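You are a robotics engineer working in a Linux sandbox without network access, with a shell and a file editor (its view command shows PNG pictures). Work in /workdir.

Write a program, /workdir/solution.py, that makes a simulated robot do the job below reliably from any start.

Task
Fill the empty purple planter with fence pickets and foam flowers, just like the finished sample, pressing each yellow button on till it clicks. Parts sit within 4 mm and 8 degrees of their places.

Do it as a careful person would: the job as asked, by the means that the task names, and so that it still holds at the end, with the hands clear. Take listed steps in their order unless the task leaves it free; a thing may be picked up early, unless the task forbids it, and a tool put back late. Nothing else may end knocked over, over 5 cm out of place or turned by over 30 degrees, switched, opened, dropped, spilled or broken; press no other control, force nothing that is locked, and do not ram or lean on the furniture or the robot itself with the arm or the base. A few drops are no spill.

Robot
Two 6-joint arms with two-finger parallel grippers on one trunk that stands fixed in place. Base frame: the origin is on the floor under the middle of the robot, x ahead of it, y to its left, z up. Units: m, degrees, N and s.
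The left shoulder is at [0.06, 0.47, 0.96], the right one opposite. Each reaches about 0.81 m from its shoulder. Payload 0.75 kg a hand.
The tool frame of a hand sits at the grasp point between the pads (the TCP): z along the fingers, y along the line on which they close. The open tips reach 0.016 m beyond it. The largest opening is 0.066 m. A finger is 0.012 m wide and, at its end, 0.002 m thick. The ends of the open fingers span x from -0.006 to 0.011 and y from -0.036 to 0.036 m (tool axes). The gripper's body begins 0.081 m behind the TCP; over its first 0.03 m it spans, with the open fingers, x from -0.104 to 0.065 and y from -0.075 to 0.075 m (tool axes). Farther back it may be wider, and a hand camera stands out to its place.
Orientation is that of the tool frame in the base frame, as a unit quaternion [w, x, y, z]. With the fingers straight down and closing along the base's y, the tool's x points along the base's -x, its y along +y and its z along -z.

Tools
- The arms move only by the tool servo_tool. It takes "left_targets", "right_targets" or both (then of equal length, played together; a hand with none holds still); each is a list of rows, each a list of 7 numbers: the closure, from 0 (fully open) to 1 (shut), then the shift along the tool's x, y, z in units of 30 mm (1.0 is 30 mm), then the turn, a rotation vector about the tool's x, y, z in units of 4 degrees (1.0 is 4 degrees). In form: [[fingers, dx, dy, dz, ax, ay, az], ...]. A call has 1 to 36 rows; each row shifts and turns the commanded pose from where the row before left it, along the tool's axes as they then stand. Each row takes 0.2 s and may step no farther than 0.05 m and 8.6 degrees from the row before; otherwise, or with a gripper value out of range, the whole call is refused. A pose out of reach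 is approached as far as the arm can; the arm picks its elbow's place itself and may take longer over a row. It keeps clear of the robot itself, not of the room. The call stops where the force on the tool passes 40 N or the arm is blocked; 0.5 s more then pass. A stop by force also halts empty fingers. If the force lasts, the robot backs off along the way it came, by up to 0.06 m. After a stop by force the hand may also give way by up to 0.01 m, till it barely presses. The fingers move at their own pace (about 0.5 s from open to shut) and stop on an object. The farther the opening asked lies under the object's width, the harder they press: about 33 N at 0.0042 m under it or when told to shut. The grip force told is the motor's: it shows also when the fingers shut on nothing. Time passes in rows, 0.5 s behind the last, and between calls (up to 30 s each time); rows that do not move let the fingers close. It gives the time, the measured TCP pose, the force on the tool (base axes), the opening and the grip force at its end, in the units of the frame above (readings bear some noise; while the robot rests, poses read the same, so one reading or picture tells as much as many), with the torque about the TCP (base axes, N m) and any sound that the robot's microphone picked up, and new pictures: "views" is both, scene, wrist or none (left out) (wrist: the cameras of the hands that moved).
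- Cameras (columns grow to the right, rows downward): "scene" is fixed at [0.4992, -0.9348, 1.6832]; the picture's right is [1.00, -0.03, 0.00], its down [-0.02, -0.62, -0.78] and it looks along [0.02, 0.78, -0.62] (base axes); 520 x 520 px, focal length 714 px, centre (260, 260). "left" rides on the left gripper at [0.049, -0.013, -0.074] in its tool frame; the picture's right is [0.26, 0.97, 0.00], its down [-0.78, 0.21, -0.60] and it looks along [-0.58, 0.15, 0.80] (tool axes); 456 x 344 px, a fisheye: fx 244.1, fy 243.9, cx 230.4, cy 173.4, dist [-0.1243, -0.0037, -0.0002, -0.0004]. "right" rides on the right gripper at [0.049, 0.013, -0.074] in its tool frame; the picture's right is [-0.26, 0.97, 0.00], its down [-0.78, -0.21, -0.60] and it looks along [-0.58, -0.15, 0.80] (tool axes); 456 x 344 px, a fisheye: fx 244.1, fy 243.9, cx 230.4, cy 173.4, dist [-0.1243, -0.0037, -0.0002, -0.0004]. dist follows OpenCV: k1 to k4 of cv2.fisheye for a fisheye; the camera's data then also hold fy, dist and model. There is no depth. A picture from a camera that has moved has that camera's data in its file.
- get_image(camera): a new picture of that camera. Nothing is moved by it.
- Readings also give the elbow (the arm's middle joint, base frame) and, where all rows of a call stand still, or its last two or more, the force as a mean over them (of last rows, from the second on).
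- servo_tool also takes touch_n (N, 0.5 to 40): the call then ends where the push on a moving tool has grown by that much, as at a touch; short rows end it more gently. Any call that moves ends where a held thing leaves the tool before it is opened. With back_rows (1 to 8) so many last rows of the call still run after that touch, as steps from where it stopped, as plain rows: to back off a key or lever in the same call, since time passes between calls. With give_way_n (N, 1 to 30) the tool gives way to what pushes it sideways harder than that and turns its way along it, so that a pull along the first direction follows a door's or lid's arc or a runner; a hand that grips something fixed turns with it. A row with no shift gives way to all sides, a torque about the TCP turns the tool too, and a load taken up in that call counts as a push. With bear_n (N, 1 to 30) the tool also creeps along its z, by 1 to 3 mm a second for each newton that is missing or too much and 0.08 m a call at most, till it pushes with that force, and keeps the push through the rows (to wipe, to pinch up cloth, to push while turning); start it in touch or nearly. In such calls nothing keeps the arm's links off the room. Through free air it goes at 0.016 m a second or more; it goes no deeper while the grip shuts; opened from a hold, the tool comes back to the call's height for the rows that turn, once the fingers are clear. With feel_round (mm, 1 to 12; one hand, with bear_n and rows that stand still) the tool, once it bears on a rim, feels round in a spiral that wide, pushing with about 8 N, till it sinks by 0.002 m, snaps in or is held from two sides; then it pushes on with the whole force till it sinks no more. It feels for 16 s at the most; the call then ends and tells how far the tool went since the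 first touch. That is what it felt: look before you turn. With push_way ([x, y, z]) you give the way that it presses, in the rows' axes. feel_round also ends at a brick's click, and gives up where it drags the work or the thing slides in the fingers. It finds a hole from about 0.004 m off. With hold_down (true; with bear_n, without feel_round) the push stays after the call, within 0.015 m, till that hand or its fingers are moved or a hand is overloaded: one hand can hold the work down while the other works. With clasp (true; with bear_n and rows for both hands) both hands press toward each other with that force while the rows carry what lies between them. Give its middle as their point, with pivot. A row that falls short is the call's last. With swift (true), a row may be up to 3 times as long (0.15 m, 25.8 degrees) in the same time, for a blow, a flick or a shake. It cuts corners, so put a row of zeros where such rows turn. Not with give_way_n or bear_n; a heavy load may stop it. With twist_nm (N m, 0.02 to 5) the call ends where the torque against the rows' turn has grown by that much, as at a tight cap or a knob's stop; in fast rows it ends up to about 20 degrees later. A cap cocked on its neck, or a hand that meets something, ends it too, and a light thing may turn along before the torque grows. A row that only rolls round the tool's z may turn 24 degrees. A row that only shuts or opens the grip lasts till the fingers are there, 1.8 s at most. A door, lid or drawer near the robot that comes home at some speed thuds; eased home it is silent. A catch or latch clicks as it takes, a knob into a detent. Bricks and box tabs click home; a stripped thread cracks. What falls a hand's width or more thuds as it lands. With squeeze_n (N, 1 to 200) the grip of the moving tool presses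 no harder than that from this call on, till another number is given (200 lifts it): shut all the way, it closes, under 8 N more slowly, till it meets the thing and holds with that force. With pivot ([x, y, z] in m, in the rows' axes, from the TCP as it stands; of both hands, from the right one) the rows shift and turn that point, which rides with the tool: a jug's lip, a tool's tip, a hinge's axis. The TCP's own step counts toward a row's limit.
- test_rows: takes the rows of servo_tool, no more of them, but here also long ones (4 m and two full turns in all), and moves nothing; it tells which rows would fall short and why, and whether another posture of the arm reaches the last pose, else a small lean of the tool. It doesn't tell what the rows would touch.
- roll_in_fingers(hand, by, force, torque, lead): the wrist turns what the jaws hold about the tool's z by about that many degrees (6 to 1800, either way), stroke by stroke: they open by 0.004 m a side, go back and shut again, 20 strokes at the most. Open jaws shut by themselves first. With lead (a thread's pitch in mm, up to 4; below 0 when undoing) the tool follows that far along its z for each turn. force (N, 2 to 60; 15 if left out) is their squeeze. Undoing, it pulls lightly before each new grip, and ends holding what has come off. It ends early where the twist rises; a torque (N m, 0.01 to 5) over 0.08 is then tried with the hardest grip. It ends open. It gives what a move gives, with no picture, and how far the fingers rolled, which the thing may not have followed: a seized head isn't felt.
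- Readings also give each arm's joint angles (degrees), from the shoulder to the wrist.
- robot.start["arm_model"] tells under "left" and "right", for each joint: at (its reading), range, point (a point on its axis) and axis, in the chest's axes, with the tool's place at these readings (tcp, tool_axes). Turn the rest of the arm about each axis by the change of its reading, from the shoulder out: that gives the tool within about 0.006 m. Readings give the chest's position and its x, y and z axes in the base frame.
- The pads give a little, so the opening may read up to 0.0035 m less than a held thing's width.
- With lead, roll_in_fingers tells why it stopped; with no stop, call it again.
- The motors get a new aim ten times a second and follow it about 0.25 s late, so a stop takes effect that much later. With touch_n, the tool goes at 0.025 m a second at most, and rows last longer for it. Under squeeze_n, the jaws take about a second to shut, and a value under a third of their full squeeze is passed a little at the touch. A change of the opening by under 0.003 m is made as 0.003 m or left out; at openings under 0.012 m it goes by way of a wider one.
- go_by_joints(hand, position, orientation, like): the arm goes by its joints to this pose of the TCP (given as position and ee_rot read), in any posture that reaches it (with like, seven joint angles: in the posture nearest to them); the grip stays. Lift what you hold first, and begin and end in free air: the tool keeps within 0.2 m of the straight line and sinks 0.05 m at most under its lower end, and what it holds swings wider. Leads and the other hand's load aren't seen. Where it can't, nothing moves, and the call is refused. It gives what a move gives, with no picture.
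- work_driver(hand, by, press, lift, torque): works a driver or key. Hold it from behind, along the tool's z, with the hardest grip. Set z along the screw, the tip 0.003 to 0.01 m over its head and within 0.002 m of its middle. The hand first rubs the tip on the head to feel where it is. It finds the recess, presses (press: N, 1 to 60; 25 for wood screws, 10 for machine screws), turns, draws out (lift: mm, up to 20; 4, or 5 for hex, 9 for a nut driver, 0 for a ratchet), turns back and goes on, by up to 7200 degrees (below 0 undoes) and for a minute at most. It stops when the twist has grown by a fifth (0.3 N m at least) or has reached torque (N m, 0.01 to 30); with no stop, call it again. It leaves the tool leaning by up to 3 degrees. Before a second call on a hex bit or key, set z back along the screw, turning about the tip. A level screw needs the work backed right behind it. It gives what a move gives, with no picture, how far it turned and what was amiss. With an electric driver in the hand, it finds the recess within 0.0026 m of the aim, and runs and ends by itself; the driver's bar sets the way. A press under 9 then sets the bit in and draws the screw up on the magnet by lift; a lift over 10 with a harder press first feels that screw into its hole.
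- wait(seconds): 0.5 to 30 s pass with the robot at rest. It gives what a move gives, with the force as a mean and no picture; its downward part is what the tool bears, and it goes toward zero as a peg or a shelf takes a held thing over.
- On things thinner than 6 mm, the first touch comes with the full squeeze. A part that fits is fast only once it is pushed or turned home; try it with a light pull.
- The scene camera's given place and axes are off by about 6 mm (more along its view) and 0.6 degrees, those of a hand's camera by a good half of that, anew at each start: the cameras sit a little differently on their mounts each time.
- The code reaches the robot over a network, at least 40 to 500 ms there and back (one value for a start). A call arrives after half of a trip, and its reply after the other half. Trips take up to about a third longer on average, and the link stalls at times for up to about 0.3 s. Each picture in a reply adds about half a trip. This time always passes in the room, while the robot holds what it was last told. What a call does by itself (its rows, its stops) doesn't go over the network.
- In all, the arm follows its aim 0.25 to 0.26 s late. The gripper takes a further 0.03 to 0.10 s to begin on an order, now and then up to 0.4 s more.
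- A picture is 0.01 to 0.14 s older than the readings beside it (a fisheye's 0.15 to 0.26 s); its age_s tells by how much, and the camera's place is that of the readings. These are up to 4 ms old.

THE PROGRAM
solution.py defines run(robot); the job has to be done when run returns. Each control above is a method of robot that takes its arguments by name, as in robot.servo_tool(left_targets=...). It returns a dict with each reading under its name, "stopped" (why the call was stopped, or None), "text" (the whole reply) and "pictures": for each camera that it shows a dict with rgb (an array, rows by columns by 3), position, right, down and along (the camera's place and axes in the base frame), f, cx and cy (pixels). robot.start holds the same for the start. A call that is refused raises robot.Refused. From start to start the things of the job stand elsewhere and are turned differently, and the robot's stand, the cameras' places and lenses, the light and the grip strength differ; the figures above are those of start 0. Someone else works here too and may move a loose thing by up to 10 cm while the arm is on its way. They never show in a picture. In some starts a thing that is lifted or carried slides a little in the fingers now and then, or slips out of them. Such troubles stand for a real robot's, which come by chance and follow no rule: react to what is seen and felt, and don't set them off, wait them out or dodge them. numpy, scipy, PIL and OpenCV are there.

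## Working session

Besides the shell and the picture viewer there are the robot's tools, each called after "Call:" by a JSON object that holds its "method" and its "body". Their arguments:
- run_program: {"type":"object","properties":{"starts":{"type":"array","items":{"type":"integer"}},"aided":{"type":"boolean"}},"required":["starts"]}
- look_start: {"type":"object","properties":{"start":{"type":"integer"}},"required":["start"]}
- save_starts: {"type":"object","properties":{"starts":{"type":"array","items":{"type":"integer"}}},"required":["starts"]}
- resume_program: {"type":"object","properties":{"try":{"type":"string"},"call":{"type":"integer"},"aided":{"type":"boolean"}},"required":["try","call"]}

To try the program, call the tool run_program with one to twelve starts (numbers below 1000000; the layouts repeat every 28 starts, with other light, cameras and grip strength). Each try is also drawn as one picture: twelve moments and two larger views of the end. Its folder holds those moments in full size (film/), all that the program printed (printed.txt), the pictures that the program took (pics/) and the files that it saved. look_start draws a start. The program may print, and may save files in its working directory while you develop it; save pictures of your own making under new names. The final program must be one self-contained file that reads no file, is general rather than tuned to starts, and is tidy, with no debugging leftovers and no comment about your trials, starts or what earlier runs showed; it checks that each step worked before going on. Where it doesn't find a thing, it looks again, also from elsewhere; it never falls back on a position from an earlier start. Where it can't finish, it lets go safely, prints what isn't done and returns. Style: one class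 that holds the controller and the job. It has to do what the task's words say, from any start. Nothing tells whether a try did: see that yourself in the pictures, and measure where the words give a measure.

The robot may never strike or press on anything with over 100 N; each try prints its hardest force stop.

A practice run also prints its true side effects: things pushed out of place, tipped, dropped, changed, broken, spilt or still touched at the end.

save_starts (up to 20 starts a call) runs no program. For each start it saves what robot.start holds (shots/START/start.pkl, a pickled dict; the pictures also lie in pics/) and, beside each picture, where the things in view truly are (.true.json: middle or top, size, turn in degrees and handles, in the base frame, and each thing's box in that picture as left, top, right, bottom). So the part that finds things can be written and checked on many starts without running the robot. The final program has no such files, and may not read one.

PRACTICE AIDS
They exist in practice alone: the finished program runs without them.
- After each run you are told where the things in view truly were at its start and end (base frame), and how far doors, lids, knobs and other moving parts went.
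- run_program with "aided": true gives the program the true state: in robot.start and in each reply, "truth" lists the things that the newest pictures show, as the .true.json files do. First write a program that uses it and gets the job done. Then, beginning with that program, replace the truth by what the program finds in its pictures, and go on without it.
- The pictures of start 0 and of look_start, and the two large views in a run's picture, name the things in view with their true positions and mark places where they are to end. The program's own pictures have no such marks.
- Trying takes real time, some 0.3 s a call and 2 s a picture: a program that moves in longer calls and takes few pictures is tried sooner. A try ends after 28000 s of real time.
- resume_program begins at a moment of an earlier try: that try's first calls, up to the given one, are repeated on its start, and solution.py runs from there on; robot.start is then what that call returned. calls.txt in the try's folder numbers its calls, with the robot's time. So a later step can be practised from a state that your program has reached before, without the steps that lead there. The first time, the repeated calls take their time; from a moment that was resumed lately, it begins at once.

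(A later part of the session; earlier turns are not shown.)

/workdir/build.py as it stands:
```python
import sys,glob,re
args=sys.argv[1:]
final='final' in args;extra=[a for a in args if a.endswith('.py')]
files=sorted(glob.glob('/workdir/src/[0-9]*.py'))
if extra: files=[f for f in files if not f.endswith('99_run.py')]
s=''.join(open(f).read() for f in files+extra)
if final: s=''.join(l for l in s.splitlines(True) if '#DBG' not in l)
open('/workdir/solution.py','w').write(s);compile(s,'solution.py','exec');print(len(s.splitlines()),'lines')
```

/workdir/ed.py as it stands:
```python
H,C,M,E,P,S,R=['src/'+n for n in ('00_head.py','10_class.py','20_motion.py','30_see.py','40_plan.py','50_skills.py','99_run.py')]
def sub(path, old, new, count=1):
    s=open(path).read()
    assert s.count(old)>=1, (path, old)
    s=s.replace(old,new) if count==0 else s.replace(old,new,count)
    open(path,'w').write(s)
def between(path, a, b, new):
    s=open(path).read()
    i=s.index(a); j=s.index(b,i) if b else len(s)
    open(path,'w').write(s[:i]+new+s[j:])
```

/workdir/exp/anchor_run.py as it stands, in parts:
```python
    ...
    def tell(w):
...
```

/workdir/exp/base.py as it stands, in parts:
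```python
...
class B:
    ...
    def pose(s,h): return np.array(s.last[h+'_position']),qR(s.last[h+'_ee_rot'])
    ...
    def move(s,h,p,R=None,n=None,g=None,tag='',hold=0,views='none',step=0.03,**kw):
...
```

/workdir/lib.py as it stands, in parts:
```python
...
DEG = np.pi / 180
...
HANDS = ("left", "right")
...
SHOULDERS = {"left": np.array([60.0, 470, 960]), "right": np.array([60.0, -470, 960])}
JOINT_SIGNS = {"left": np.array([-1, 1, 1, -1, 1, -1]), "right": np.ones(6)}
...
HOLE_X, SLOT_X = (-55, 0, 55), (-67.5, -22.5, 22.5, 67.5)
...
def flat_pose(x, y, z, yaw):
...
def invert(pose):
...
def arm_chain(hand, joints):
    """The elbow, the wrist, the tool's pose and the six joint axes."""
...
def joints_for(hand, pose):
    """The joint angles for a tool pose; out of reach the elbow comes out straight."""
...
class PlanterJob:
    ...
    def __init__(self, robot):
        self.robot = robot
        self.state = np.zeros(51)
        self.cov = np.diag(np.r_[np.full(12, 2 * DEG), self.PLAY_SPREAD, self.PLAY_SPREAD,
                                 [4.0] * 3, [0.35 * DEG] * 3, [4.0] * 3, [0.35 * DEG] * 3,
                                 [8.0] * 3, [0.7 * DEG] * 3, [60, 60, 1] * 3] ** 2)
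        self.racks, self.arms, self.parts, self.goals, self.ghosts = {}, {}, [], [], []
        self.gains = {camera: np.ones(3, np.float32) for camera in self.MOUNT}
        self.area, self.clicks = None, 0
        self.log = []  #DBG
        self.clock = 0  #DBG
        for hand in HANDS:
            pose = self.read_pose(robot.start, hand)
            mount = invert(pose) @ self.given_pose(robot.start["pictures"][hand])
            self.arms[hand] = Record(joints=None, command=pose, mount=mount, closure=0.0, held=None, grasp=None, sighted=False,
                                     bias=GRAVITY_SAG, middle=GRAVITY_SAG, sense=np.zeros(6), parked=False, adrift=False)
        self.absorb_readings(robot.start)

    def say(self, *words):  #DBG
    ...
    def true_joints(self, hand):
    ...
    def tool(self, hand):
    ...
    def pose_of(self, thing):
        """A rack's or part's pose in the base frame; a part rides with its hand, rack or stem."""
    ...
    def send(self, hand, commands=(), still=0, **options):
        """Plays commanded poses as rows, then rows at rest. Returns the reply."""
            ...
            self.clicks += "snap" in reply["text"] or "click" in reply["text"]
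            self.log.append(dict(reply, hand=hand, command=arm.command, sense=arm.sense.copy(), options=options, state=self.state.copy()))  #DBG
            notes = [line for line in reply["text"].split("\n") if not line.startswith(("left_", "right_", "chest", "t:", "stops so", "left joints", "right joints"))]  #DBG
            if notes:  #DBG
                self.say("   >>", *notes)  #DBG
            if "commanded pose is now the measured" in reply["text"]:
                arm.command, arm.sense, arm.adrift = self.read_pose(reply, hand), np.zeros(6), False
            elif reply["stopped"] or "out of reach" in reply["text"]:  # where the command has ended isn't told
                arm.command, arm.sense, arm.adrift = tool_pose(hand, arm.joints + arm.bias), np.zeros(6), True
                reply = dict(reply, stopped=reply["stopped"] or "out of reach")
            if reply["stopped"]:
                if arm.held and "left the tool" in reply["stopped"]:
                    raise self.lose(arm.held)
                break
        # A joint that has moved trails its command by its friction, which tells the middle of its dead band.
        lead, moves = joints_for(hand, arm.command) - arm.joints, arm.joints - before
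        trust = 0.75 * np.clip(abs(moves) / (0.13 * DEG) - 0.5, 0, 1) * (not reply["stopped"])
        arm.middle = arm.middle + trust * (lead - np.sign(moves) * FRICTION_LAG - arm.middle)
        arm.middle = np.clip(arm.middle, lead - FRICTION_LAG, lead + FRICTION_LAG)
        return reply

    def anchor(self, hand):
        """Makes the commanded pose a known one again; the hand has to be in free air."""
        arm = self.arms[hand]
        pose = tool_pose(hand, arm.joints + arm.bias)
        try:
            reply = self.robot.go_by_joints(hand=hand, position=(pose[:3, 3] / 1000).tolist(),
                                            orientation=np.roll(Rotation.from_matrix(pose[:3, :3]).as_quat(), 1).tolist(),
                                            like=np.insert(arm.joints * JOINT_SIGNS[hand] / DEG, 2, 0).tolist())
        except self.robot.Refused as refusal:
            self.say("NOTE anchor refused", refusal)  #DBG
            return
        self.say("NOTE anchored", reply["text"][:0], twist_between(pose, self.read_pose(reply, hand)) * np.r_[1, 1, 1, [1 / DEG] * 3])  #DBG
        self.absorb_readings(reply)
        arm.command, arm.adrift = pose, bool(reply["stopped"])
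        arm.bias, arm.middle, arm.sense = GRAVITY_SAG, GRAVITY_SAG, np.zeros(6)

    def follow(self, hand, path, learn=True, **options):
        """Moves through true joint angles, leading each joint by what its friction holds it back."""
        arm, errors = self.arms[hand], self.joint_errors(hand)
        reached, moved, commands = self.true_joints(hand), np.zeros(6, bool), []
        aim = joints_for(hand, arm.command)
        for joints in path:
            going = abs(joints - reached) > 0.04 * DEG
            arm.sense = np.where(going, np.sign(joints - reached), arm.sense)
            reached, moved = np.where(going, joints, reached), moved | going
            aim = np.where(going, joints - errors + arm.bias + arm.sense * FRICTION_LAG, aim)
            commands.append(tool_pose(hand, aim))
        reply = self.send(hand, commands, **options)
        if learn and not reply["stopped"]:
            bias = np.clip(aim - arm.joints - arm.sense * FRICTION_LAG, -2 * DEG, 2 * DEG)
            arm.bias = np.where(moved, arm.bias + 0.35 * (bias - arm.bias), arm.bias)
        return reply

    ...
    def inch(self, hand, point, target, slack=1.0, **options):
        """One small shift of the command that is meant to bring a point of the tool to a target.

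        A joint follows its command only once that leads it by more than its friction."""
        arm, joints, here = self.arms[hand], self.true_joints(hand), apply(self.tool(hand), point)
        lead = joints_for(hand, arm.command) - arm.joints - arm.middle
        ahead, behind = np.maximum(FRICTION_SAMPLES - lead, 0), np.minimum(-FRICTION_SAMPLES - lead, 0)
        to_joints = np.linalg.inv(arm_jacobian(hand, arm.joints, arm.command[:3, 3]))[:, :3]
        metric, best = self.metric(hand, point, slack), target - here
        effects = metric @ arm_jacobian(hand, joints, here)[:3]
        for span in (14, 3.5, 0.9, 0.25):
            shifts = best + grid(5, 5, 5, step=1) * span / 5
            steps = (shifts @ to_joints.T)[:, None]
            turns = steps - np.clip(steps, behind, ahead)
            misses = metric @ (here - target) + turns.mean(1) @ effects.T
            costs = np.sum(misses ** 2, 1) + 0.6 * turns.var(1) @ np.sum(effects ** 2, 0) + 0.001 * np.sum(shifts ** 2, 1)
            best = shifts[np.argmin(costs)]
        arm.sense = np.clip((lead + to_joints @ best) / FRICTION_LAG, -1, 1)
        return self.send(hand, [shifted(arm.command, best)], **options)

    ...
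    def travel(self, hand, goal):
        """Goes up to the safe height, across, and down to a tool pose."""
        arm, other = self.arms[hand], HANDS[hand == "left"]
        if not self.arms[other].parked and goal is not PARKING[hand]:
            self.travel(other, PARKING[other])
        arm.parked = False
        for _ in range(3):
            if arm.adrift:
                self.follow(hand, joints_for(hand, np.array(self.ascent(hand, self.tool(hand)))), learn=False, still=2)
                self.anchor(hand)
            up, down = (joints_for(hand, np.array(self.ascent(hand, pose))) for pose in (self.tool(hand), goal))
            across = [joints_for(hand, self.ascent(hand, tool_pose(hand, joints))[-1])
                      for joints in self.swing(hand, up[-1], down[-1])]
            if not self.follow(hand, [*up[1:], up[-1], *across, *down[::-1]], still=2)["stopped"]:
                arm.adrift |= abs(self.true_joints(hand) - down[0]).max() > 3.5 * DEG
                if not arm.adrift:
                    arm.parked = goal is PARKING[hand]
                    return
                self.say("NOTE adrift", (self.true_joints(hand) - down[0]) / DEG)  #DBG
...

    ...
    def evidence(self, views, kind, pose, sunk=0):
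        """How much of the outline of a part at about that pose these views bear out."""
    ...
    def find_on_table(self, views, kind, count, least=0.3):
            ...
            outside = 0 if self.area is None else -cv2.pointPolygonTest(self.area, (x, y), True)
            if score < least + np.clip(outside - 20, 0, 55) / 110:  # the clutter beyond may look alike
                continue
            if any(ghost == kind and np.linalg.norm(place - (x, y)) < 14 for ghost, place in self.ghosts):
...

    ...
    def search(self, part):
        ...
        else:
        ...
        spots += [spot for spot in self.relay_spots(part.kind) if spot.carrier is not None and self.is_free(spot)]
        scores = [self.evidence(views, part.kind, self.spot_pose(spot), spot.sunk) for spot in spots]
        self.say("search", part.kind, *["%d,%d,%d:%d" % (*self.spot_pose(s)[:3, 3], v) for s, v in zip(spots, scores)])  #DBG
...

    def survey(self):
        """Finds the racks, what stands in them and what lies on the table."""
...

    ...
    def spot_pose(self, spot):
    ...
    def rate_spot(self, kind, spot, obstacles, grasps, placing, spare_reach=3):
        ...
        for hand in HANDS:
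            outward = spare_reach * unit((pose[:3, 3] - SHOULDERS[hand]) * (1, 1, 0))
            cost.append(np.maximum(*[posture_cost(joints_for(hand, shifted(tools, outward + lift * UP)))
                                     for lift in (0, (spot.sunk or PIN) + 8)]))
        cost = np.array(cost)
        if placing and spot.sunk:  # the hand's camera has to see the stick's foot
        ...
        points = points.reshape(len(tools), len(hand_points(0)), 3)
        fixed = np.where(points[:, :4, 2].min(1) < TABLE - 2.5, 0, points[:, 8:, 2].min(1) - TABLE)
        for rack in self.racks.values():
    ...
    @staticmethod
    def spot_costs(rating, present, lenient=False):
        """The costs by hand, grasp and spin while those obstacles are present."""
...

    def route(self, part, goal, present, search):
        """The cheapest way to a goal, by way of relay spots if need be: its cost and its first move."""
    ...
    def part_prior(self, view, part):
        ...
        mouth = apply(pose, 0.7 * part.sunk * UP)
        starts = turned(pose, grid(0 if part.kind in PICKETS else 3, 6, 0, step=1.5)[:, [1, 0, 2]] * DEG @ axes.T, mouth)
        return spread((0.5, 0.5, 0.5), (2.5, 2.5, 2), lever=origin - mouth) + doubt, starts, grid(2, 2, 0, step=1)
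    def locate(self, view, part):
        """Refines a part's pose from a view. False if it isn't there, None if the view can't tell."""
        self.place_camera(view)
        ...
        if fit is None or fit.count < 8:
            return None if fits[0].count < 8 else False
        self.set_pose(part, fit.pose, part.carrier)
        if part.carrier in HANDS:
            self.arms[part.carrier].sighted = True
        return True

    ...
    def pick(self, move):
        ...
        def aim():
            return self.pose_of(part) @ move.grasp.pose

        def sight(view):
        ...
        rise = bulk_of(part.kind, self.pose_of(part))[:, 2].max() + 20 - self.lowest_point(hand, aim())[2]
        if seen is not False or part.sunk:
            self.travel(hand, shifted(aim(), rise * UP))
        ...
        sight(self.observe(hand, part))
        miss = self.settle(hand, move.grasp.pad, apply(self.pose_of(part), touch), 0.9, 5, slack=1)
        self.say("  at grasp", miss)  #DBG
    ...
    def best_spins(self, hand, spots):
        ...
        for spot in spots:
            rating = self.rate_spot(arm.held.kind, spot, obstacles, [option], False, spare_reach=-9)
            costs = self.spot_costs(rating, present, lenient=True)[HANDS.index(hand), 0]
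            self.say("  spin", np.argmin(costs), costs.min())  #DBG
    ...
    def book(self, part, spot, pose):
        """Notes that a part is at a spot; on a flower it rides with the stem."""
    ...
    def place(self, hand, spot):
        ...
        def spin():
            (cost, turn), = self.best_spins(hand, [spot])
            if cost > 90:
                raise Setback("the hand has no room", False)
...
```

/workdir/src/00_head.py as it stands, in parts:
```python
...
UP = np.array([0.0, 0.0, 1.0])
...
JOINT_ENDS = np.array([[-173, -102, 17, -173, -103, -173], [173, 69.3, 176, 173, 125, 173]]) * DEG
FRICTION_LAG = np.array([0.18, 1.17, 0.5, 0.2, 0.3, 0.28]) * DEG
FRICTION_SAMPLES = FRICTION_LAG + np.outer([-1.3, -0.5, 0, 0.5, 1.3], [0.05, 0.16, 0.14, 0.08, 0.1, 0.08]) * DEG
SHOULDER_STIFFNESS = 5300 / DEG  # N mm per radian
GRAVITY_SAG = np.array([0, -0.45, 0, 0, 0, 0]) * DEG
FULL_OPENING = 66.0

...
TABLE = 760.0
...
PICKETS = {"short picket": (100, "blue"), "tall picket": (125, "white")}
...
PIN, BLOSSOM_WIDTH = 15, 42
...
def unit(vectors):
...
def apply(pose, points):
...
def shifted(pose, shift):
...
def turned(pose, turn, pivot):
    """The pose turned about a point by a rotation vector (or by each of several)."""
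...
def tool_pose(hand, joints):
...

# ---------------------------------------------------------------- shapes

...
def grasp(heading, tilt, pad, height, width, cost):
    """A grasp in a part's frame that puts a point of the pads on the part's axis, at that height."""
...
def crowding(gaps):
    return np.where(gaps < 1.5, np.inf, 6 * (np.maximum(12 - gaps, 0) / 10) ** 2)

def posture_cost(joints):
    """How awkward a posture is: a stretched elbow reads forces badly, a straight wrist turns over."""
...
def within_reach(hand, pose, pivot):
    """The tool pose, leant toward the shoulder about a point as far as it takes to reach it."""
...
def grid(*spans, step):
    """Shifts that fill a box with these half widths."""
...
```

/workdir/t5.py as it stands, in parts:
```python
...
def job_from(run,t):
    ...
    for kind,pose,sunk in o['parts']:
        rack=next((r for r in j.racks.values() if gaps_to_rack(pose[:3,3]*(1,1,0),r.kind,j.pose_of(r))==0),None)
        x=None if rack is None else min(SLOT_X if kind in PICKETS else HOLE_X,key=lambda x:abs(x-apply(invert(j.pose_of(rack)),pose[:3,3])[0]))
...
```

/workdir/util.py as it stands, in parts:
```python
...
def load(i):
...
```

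```bash
cd /workdir && cat > an22.py <<'E'
from dev import *
for run in sorted(sum([glob.glob('runs/%s*'%a) for a in sys.argv[1:]],[])):
    L=[o for o in pickle.load(open(run+'/log.pkl','rb')) if 'view_pose' not in o]
    for h in HANDS:
        prev=None;R=[]
        for o in L:
            q=np.delete(o[h+'_joint angles'],2)*JOINT_SIGNS[h]
            if o['hand']==h and prev is not None:
                R.append((q-prev,joints_for(h,o['command'])/DEG-q,q))
            prev=q
        R=np.array(R);s=''
        for k in range(6):
            m,l=R[:,0,k],R[:,1,k];up=(m>.12)&(m<1.5);dn=(m<-.12)&(m>-1.5)
            s+=' %.2f/%.2f'%((np.median(l[up])-np.median(l[dn]))/2,(np.median(l[up])+np.median(l[dn]))/2)
        # shoulder half width against reach
        m,l,e=R[:,0,1],R[:,1,1],R[:,2,2];t=''
        for lo,hi in((30,55),(55,80),(80,130)):
            up=(m>.12)&(m<1.5)&(e>lo)&(e<hi);dn=(m<-.12)&(m>-1.5)&(e>lo)&(e<hi)
            t+=' %.2f,%.2f'%(np.median(l[up]),np.median(l[dn])) if up.sum()>2 and dn.sum()>2 else ' -'
        print(run[5:],h[0],s,'|',t)
E
python3 an22.py 026 021_start4 021_start21 2>/dev/null
```

```text
021_start21 l  0.09/-0.05 1.27/-0.40 0.41/-0.12 0.02/0.16 0.13/0.01 0.11/-0.11 |  0.56,-2.37 1.13,-1.37 0.89,-1.62
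021_start21 r  0.16/0.01 1.11/-0.75 0.58/0.56 0.03/-0.20 0.24/-0.40 0.18/0.40 |  0.28,-2.05 0.38,-1.71 0.60,-1.44
021_start4 l  0.11/0.08 1.20/-0.84 0.46/0.40 0.07/0.06 0.17/-0.09 0.17/-0.02 |  -0.13,-2.83 - 0.38,0.14
021_start4 r  0.11/0.08 1.24/-0.46 0.40/0.30 0.02/-0.29 0.25/-0.46 0.22/0.34 |  0.73,-1.81 0.76,-1.63 -
026_start0 l  0.15/-0.05 1.16/-0.71 0.45/0.32 0.15/0.57 0.23/-0.37 0.33/-0.30 |  0.25,-2.25 0.44,-1.55 0.50,-0.23
026_start0 r  0.18/-0.06 0.31/-0.67 0.40/-0.09 -0.01/0.18 0.14/-0.14 0.05/-0.18 |  -0.43,-0.94 - -
026_start107 l  0.16/-0.06 1.20/-0.92 0.35/0.16 0.04/-0.30 0.18/-0.20 0.13/-0.04 |  -0.10,-2.30 0.14,-2.01 0.40,-1.58
026_start107 r  0.87/0.55 0.97/-0.48 0.48/0.18 0.01/-0.09 0.23/-0.04 0.07/0.03 |  - - -
026_start14 l  0.12/-0.23 1.41/-0.98 0.43/0.60 0.02/0.45 0.09/-0.21 0.16/-0.54 |  0.11,-2.79 0.32,-2.33 0.52,-1.92
026_start14 r  0.16/-0.04 1.16/-1.73 0.20/-0.20 0.08/-0.10 0.13/-0.11 0.14/0.15 |  - - -
026_start8 l  0.11/-0.20 1.53/-1.08 0.51/0.64 -0.04/0.38 0.18/-0.62 0.16/-0.47 |  0.25,-2.67 0.35,-2.41 -
026_start8 r  0.12/0.02 0.88/-0.81 0.58/0.85 0.08/-0.27 0.15/-0.60 0.24/0.55 |  -0.15,-1.83 0.53,-0.04 0.41,-1.89
```

```bash
cd /workdir && cat > an23.py <<'E'
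from dev import *
A=[]
for run in sorted(sum([glob.glob('runs/%s*'%a) for a in sys.argv[1:]],[])):
    L=[o for o in pickle.load(open(run+'/log.pkl','rb')) if 'view_pose' not in o]
    for h in HANDS:
        prev=None;R=[]
        for o in L:
            q=np.delete(o[h+'_joint angles'],2)*JOINT_SIGNS[h]
            if o['hand']==h and prev is not None:
                e,w,t,_=arm_chain(h,q*DEG);r=np.linalg.norm((w-SHOULDERS[h])[:2])
                m=q-prev;l=joints_for(h,o['command'])/DEG-q
                if .15<abs(m[1])<3 and abs(l[1])<4: R.append((l[1],np.sign(m[1]),r,l[2],m[2],q[2]))
            prev=q
        R=np.array(R)
        if len(R)<25: continue
        x=(R[:,2]-500)/100;X=np.c_[np.ones(len(x)),x,R[:,1],R[:,1]*x];c=np.linalg.lstsq(X,R[:,0],rcond=None)[0]
        print(run[5:],h[0],len(R),c,'%.2f'%np.std(R[:,0]-X@c),'r %d-%d'%(R[:,2].min(),R[:,2].max()));A.append(R)
R=np.vstack(A)
for lo in range(300,600,40):
    k=(R[:,2]>lo)&(R[:,2]<=lo+40);u,d=np.median(R[k&(R[:,1]>0),0]),np.median(R[k&(R[:,1]<0),0]);eu,ed=np.median(R[k&(R[:,4]>.15),3]),np.median(R[k&(R[:,4]<-.15),3])
    print(lo,k.sum(),'sh mid %.2f half %.2f  el mid %.2f half %.2f'%((u+d)/2,(u-d)/2,(eu+ed)/2,(eu-ed)/2))
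E
python3 an23.py 026 021_start4 021_start21 021_start12 2>/dev/null
```

```text
021_start12 l 106 [-1.06 -0.57  1.24  0.09] 0.24 r 291-587
021_start12 r 39 [-0.73 -0.49  1.   -0.48] 0.65 r 419-573
021_start21 l 103 [-0.49 -0.34  1.26  0.08] 0.55 r 294-593
021_start21 r 89 [-0.56 -0.22  0.87 -0.04] 0.74 r 294-597
021_start4 l 86 [-0.92 -0.91  0.97  0.33] 0.70 r 284-582
021_start4 r 50 [-0.43 -0.16  1.13  0.05] 0.40 r 293-569
026_start0 l 180 [-0.49 -0.81  0.82  0.31] 0.74 r 330-590
026_start0 r 72 [-1.12  0.26  0.81 -0.43] 0.99 r 287-595
026_start107 l 139 [-0.81 -0.39  1.01  0.16] 0.37 r 314-569
026_start14 l 168 [-0.94 -0.53  1.19  0.16] 0.50 r 342-598
026_start14 r 31 [-1.63 -0.01  0.99 -0.02] 0.61 r 293-587
026_start8 l 86 [-0.85 -0.43  1.28  0.16] 0.30 r 264-577
026_start8 r 111 [-0.76 -0.26  0.94  0.  ] 0.74 r 291-594
300 9 sh mid -0.30 half 0.83  el mid 0.08 half 0.57
340 21 sh mid -0.26 half 1.08  el mid 0.08 half 0.45
380 142 sh mid -0.56 half 1.15  el mid 0.21 half 0.36
420 169 sh mid -0.61 half 1.09  el mid 0.22 half 0.52
460 231 sh mid -0.74 half 1.12  el mid 0.11 half 0.39
500 166 sh mid -0.83 half 1.20  el mid 0.34 half 0.47
540 368 sh mid -1.07 half 1.23  el mid 0.52 half 0.50
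580 140 sh mid -1.23 half 1.08  el mid 0.61 half 0.30
```

```bash
cd /workdir && grep -n "GRAVITY_SAG\|arm.bias\|arm.middle" src/*.py | cut -c1-170; python3 - <<'E'
from ed import *
sub(H,'''GRAVITY_SAG = np.array([0, -0.45, 0, 0, 0, 0]) * DEG
''','')
sub(H,'FRICTION_LAG = np.array([0.18, 1.17,','FRICTION_LAG = np.array([0.17, 1.22,')
sub(H,'''# ---------------------------------------------------------------- shapes''','''def gravity_lead(hand, joints):
    """By how much the command has to lead the joints to bear the arm's weight."""
    reach = np.linalg.norm((arm_chain(hand, joints)[1] - SHOULDERS[hand])[:2]) / 100 - 5
    return np.array([0, min(-0.8 - 0.36 * reach, -0.3), max(0.28 + 0.25 * reach, 0.1), 0, 0, 0]) * DEG


# ---------------------------------------------------------------- shapes''')
sub(C,'bias=GRAVITY_SAG, middle=GRAVITY_SAG,','bias=np.zeros(6), middle=np.zeros(6),')
sub(M,'tool_pose(hand, arm.joints + arm.bias), np.zeros(6), True','self.resting_command(hand), np.zeros(6), True')
sub(M,'''        lead, moves = joints_for(hand, arm.command) - arm.joints, arm.joints - before''','''        lead, moves = self.lead(hand), arm.joints - before''')
sub(M,'''        pose = tool_pose(hand, arm.joints + arm.bias)
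        try:''','''        pose = self.resting_command(hand)
        try:''')
sub(M,'arm.bias, arm.middle, arm.sense = GRAVITY_SAG, GRAVITY_SAG, np.zeros(6)','arm.bias = arm.middle = arm.sense = np.zeros(6)')
sub(M,'''    def anchor(self''','''    def lead(self, hand):
        """How far the command is ahead of the joints, beyond what their load takes."""
        arm = self.arms[hand]
        return joints_for(hand, arm.command) - arm.joints - gravity_lead(hand, arm.joints)

    def resting_command(self, hand):
        """The command under which the arm stays where it is and presses on nothing."""
        arm = self.arms[hand]
        return tool_pose(hand, arm.joints + gravity_lead(hand, arm.joints) + arm.bias)

    def anchor(self''')
sub(M,'''            aim = np.where(going, joints - errors + arm.bias + arm.sense * FRICTION_LAG, aim)''',
'''            aim = np.where(going, joints - errors + gravity_lead(hand, joints) + arm.bias + arm.sense * FRICTION_LAG, aim)''')
sub(M,'np.clip(aim - arm.joints - arm.sense * FRICTION_LAG,','np.clip(self.lead(hand) - arm.sense * FRICTION_LAG,')
sub(M,'lead = joints_for(hand, arm.command) - arm.joints - arm.middle','lead = self.lead(hand) - arm.middle')
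sub(M,'''        arm = self.arms[hand]
        self.send(hand, [tool_pose(hand, arm.joints + arm.bias)], still=1)
        arm.sense = np.zeros(6)''','''        self.send(hand, [self.resting_command(hand)], still=1)
        self.arms[hand].sense = np.zeros(6)''')
sub(M,'''                arm.adrift |= abs(self.true_joints(hand) - down[0]).max() > 3.5 * DEG
''','''                arm.adrift |= np.linalg.norm(self.tool(hand)[:3, 3] - tool_pose(hand, down[0])[:3, 3]) > 28
''')
# soft reach wall
sub(P,'''            outward = spare_reach * unit((pose[:3, 3] - SHOULDERS[hand]) * (1, 1, 0))
            cost.append(np.maximum(*[posture_cost(joints_for(hand, shifted(tools, outward + lift * UP)))
                                     for lift in (0, (spot.sunk or PIN) + 8)]))
''','''            outward = unit((pose[:3, 3] - SHOULDERS[hand]) * (1, 1, 0))
            upright, leaning = (np.maximum(*[posture_cost(joints_for(hand, shifted(tools, reach * outward + lift * UP)))
                                             for lift in (0, (spot.sunk or PIN) + 8)])
                                for reach in (spare_reach, spare_reach - 10))
            cost.append(np.minimum(upright, leaning + 14))
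''')
sub(S,'spare_reach=-9)','spare_reach=-4)')
sub(H,'''    return np.where(gaps < 1.5, np.inf, 6 * (np.maximum(12 - gaps, 0) / 10) ** 2)''',
'''    return 6 * (np.maximum(12 - gaps, 0) / 10) ** 2 + 20 * np.maximum(2 - gaps, 0)''')
between(P,'    def spot_costs(','    def route','''    def spot_costs(rating, present, least_gap=-1.5):
        """The costs by hand, grasp and spin while those obstacles are present."""
        cost = rating.cost.copy()
        gaps = np.minimum(rating.gaps[:, present].min(1, initial=np.inf), rating.fixed)
        cost[:, rating.which[0], rating.which[1]] += np.where(gaps < least_gap, np.inf, crowding(gaps))
        return cost

''')
sub(P,'fixed = np.where(points[:, :4, 2].min(1) < TABLE - 2.5, 0, points[:, 8:, 2].min(1) - TABLE)','fixed = np.where(points[:, :4, 2].min(1) < TABLE - 2.5, -np.inf, points[:, 8:, 2].min(1) - TABLE)')
sub(S,'self.spot_costs(rating, present, lenient=True)','self.spot_costs(rating, present, least_gap=-2.8)')
sub(S,'''            if cost > 90:''','''            if not np.isfinite(cost):''')
sub(S,'''            return self.pose_of(part) @ move.grasp.pose
''','''            return within_reach(hand, self.pose_of(part) @ move.grasp.pose, apply(self.pose_of(part), touch))
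''')
sub(S,'0.9, 5, slack=1)','0.9, 8, slack=1)')
sub(S,'''        starts = turned(pose, grid(0 if part.kind in PICKETS else 3, 6, 0, step=1.5)[:, [1, 0, 2]] * DEG @ axes.T, mouth)''',
'''        leans = grid(12, 0, 0, step=1.5) if part.kind in PICKETS else grid(6, 6, 0, step=2)
        starts = turned(pose, leans * DEG @ axes.T, mouth)''')
E
grep -n "def gaps_to_rack" -A5 src/00_head.py
```

```text
src/00_head.py:30:GRAVITY_SAG = np.array([0, -0.45, 0, 0, 0, 0]) * DEG
src/10_class.py:32:                                     bias=GRAVITY_SAG, middle=GRAVITY_SAG, sense=np.zeros(6), parked=False, adrift=False)
src/20_motion.py:27:                arm.command, arm.sense, arm.adrift = tool_pose(hand, arm.joints + arm.bias), np.zeros(6), True
src/20_motion.py:36:        arm.middle = arm.middle + trust * (lead - np.sign(moves) * FRICTION_LAG - arm.middle)
src/20_motion.py:37:        arm.middle = np.clip(arm.middle, lead - FRICTION_LAG, lead + FRICTION_LAG)
src/20_motion.py:43:        pose = tool_pose(hand, arm.joints + arm.bias)
src/20_motion.py:54:        arm.bias, arm.middle, arm.sense = GRAVITY_SAG, GRAVITY_SAG, np.zeros(6)
src/20_motion.py:65:            aim = np.where(going, joints - errors + arm.bias + arm.sense * FRICTION_LAG, aim)
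src/20_motion.py:70:            arm.bias = np.where(moved, arm.bias + 0.35 * (bias - arm.bias), arm.bias)
src/20_motion.py:99:        lead = joints_for(hand, arm.command) - arm.joints - arm.middle
src/20_motion.py:186:        self.send(hand, [tool_pose(hand, arm.joints + arm.bias)], still=1)
src/50_skills.py:203:        force, patience, middle = 0.0, 10, arm.middle
src/50_skills.py:222:            middle = arm.middle if force < 1 and height > 0 else middle
src/50_skills.py:226:        arm.middle = middle
356:def gaps_to_rack(points, kind, pose):
357-    local = apply(invert(pose), points)
358-    excess = np.concatenate([abs(local[..., :2]) - np.array(RACKS[kind].size[:2]) / 2, local[..., 2:]], -1)
359-    return np.linalg.norm(np.maximum(excess, 0), axis=-1)
360-
361-
```

```bash
cd /workdir && python3 - <<'E'
from ed import *
sub(H,'''    return np.linalg.norm(np.maximum(excess, 0), axis=-1)


def crowding''','''    return np.linalg.norm(np.maximum(excess, 0), axis=-1) + np.minimum(excess.max(-1), 0)


def crowding''')
sub(S,'''        """Refines a part's pose from a view. False if it isn't there, None if the view can't tell."""''',
'''        """Refines a part's pose from a view. Returns how well it is seen: 0 if not, None if the view can't tell."""''')
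sub(S,'return None if fits[0].count < 8 else False','return None if fits[0].count < 8 else 0')
sub(S,'''            self.arms[part.carrier].sighted = True
        return True''','''            self.arms[part.carrier].sighted = True
        return fit.count * (fit.share - 0.3)''')
sub(S,'if seen is not False or part.sunk:','if seen != 0 or part.sunk:')
between(E,'''        scores = [self.evidence(views, part.kind, self.spot_pose(spot), spot.sunk) for spot in spots]''','    def survey','''        best = 0
        for spot in spots:
            trial = Record(**{**vars(spot), "kind": part.kind})
            score = sum(self.locate(view, trial) or 0 for view in views)
            way = 0 if part.last_seen is None else np.linalg.norm((self.pose_of(trial)[:3, 3] - part.last_seen)[:2])
            self.say("search", part.kind, self.pose_of(trial)[:3, 3], score, way)  #DBG
            if score > 9 and score * np.exp(-way / 250) > best:
                best, found, pose = score * np.exp(-way / 250), spot, self.pose_of(trial)
        if best:
            self.book(part, found, pose)
            part.searches = 0
            if part.kind == "button" and found.carrier is not None:  # it has only fallen onto the pin
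                found.part = None

''')
sub(E,'''            if score < least + np.clip(outside - 20, 0, 55) / 110:  # the clutter beyond may look alike
                continue''','''            way = min(np.linalg.norm(shoulder[:2] - (x, y)) for shoulder in SHOULDERS.values())
            if score < least + np.clip(outside - 20, 0, 55) / 110 or way > 725:  # the clutter beyond may look alike
                continue''')
E
sed -i 's/j.pose_of(r))==0/j.pose_of(r))<=0/' t5.py; python3 t5.py 026_start14 810;  python3 t3.py b 0 2 14 15 26 | cut -c1-250
cat > ev.py <<'E'
"""ev.py run.. : final errors from the last truth entries (aided runs)"""
from dev import *
for run in sorted(sum([glob.glob('runs/%s*'%a) for a in sys.argv[1:]],[])):
    try: L=pickle.load(open(run+'/log.pkl','rb'))
    except Exception: continue
    T=[o['truth'] for o in L if 'view_pose' in o and o.get('truth')][-2:]
    th=[]
    for t in T[::-1]:
        for x in (t if isinstance(t,list) else sum([v if isinstance(v,list) else v['things'] for v in t.values()],[])):
            if not any(y['name']==x['name'] and np.linalg.norm(np.array(x['centre'])-y['centre'])<.004 for y in th): th.append(x)
    P=[t for t in th if t['name']=='doll planter']
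    if not P: print(run,'no planter');continue
    pose=flat_pose(*np.array(P[0]['centre'][:2])*1e3,796,P[0]['yaw']*DEG);out=[]
    G=[('short fence picket',-67.5,24,26),('tall fence picket',-22.5,24,38.5),('tall fence picket',22.5,24,38.5),('short fence picket',67.5,24,26)]
    for x,n in zip(HOLE_X,(95,120,73)): G+=[('foam blossom',x,-12,n-35),('flower button',x,-12,n-25)]
    for n,*p in G:
        d=[apply(invert(pose),np.array(t['centre'])*1e3)-p for t in th if t['name']==n]
        d=min(d,key=np.linalg.norm) if d else np.full(3,np.nan)
        out.append('%.1f'%np.linalg.norm(d) if np.linalg.norm(d)<20 else '--')
    print(run[5:],' '.join(out[:4]),'|',' '.join(out[4:]))
E
python3 ev.py 026 021
```

```text
spi+67:R25/20>h-67=51 mst-55:L48/8=18 pbl-55:L10/42=12 bbu-55:L0/17=10 bbu+55:L18/17=11 obl+0:L0/42=10 bbu+0:L36/17=14
0 13 227 e38 s62 spi-67:L42/4=27(e42,89 s59) tst+0:R48/8=20(e98,38 s62) tpi-22:R31/20>h-67=30(e91,54 s48) spi+67:R25/20>h-67=37(e78,48 s53) mst-55:L36/4=15(e42,102 s57)
2 13 219 e43 s62 tpi-22:R10/20>h-67=26(e94,63 s40) bbu+0:L25/17=34(e43,98 s62)
14 13 275 e36 s63 tpi+22:L48/20=22(e40,89 s63) spi+67:R25/20>h-67=50(e63,36 s59) tpi-22:R31/4>h-67=39(e78,40 s55) tst+0:R18/4>h-55=26(e83,57 s43) spi-67:R25/20>h-67=40(e75,36 s59) mst-55:L48/8=18(e47,64 s61) bbu+0:L42/17=15(e52,99 s61)
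15 13 234 e44 s60 spi-67:R0/20>h-67=45(e73,56 s47) tpi-22:R0/20>h-67=29(e84,54 s45) spi+67:R0/20>h-67=27(e80,56 s47) mst-55:R36/4=14(e107,44 s54)
26 13 187 e38 s60 spi-67:R18/4>p+67=41(e91,51 s49) tpi-22:R42/20=18(e105,38 s60)
021_start12 0.8 0.8 1.7 0.8 | 1.0 0.8 0.8 0.8 0.2 0.8
021_start21 0.5 2.3 2.2 0.5 | 1.2 1.3 0.6 1.2 0.6 0.6
021_start4 2.1 0.6 0.7 0.7 | 0.9 0.9 1.0 1.4 0.8 0.4
021_start8 -- 1.6 -- -- | 1.7 1.7 1.3 0.4 -- --
026_start0 0.5 1.9 0.6 0.5 | 1.3 0.3 1.1 1.1 1.2 1.2
026_start107 0.4 0.5 2.2 1.5 | 0.9 0.9 1.4 0.6 0.4 0.4
026_start14 0.4 0.9 1.2 -- | 0.5 0.6 0.9 0.9 0.3 0.3
026_start8 0.1 1.0 -- 0.6 | 0.8 0.8 0.5 0.5 0.4 0.4
```

```bash
cd /workdir && python3 build.py && wc -l solution.py src/*.py
```

```text
2024 lines
  2024 solution.py
   677 src/00_head.py
   259 src/10_class.py
   200 src/20_motion.py
   212 src/30_see.py
   170 src/40_plan.py
   430 src/50_skills.py
    76 src/99_run.py
  4048 total
```

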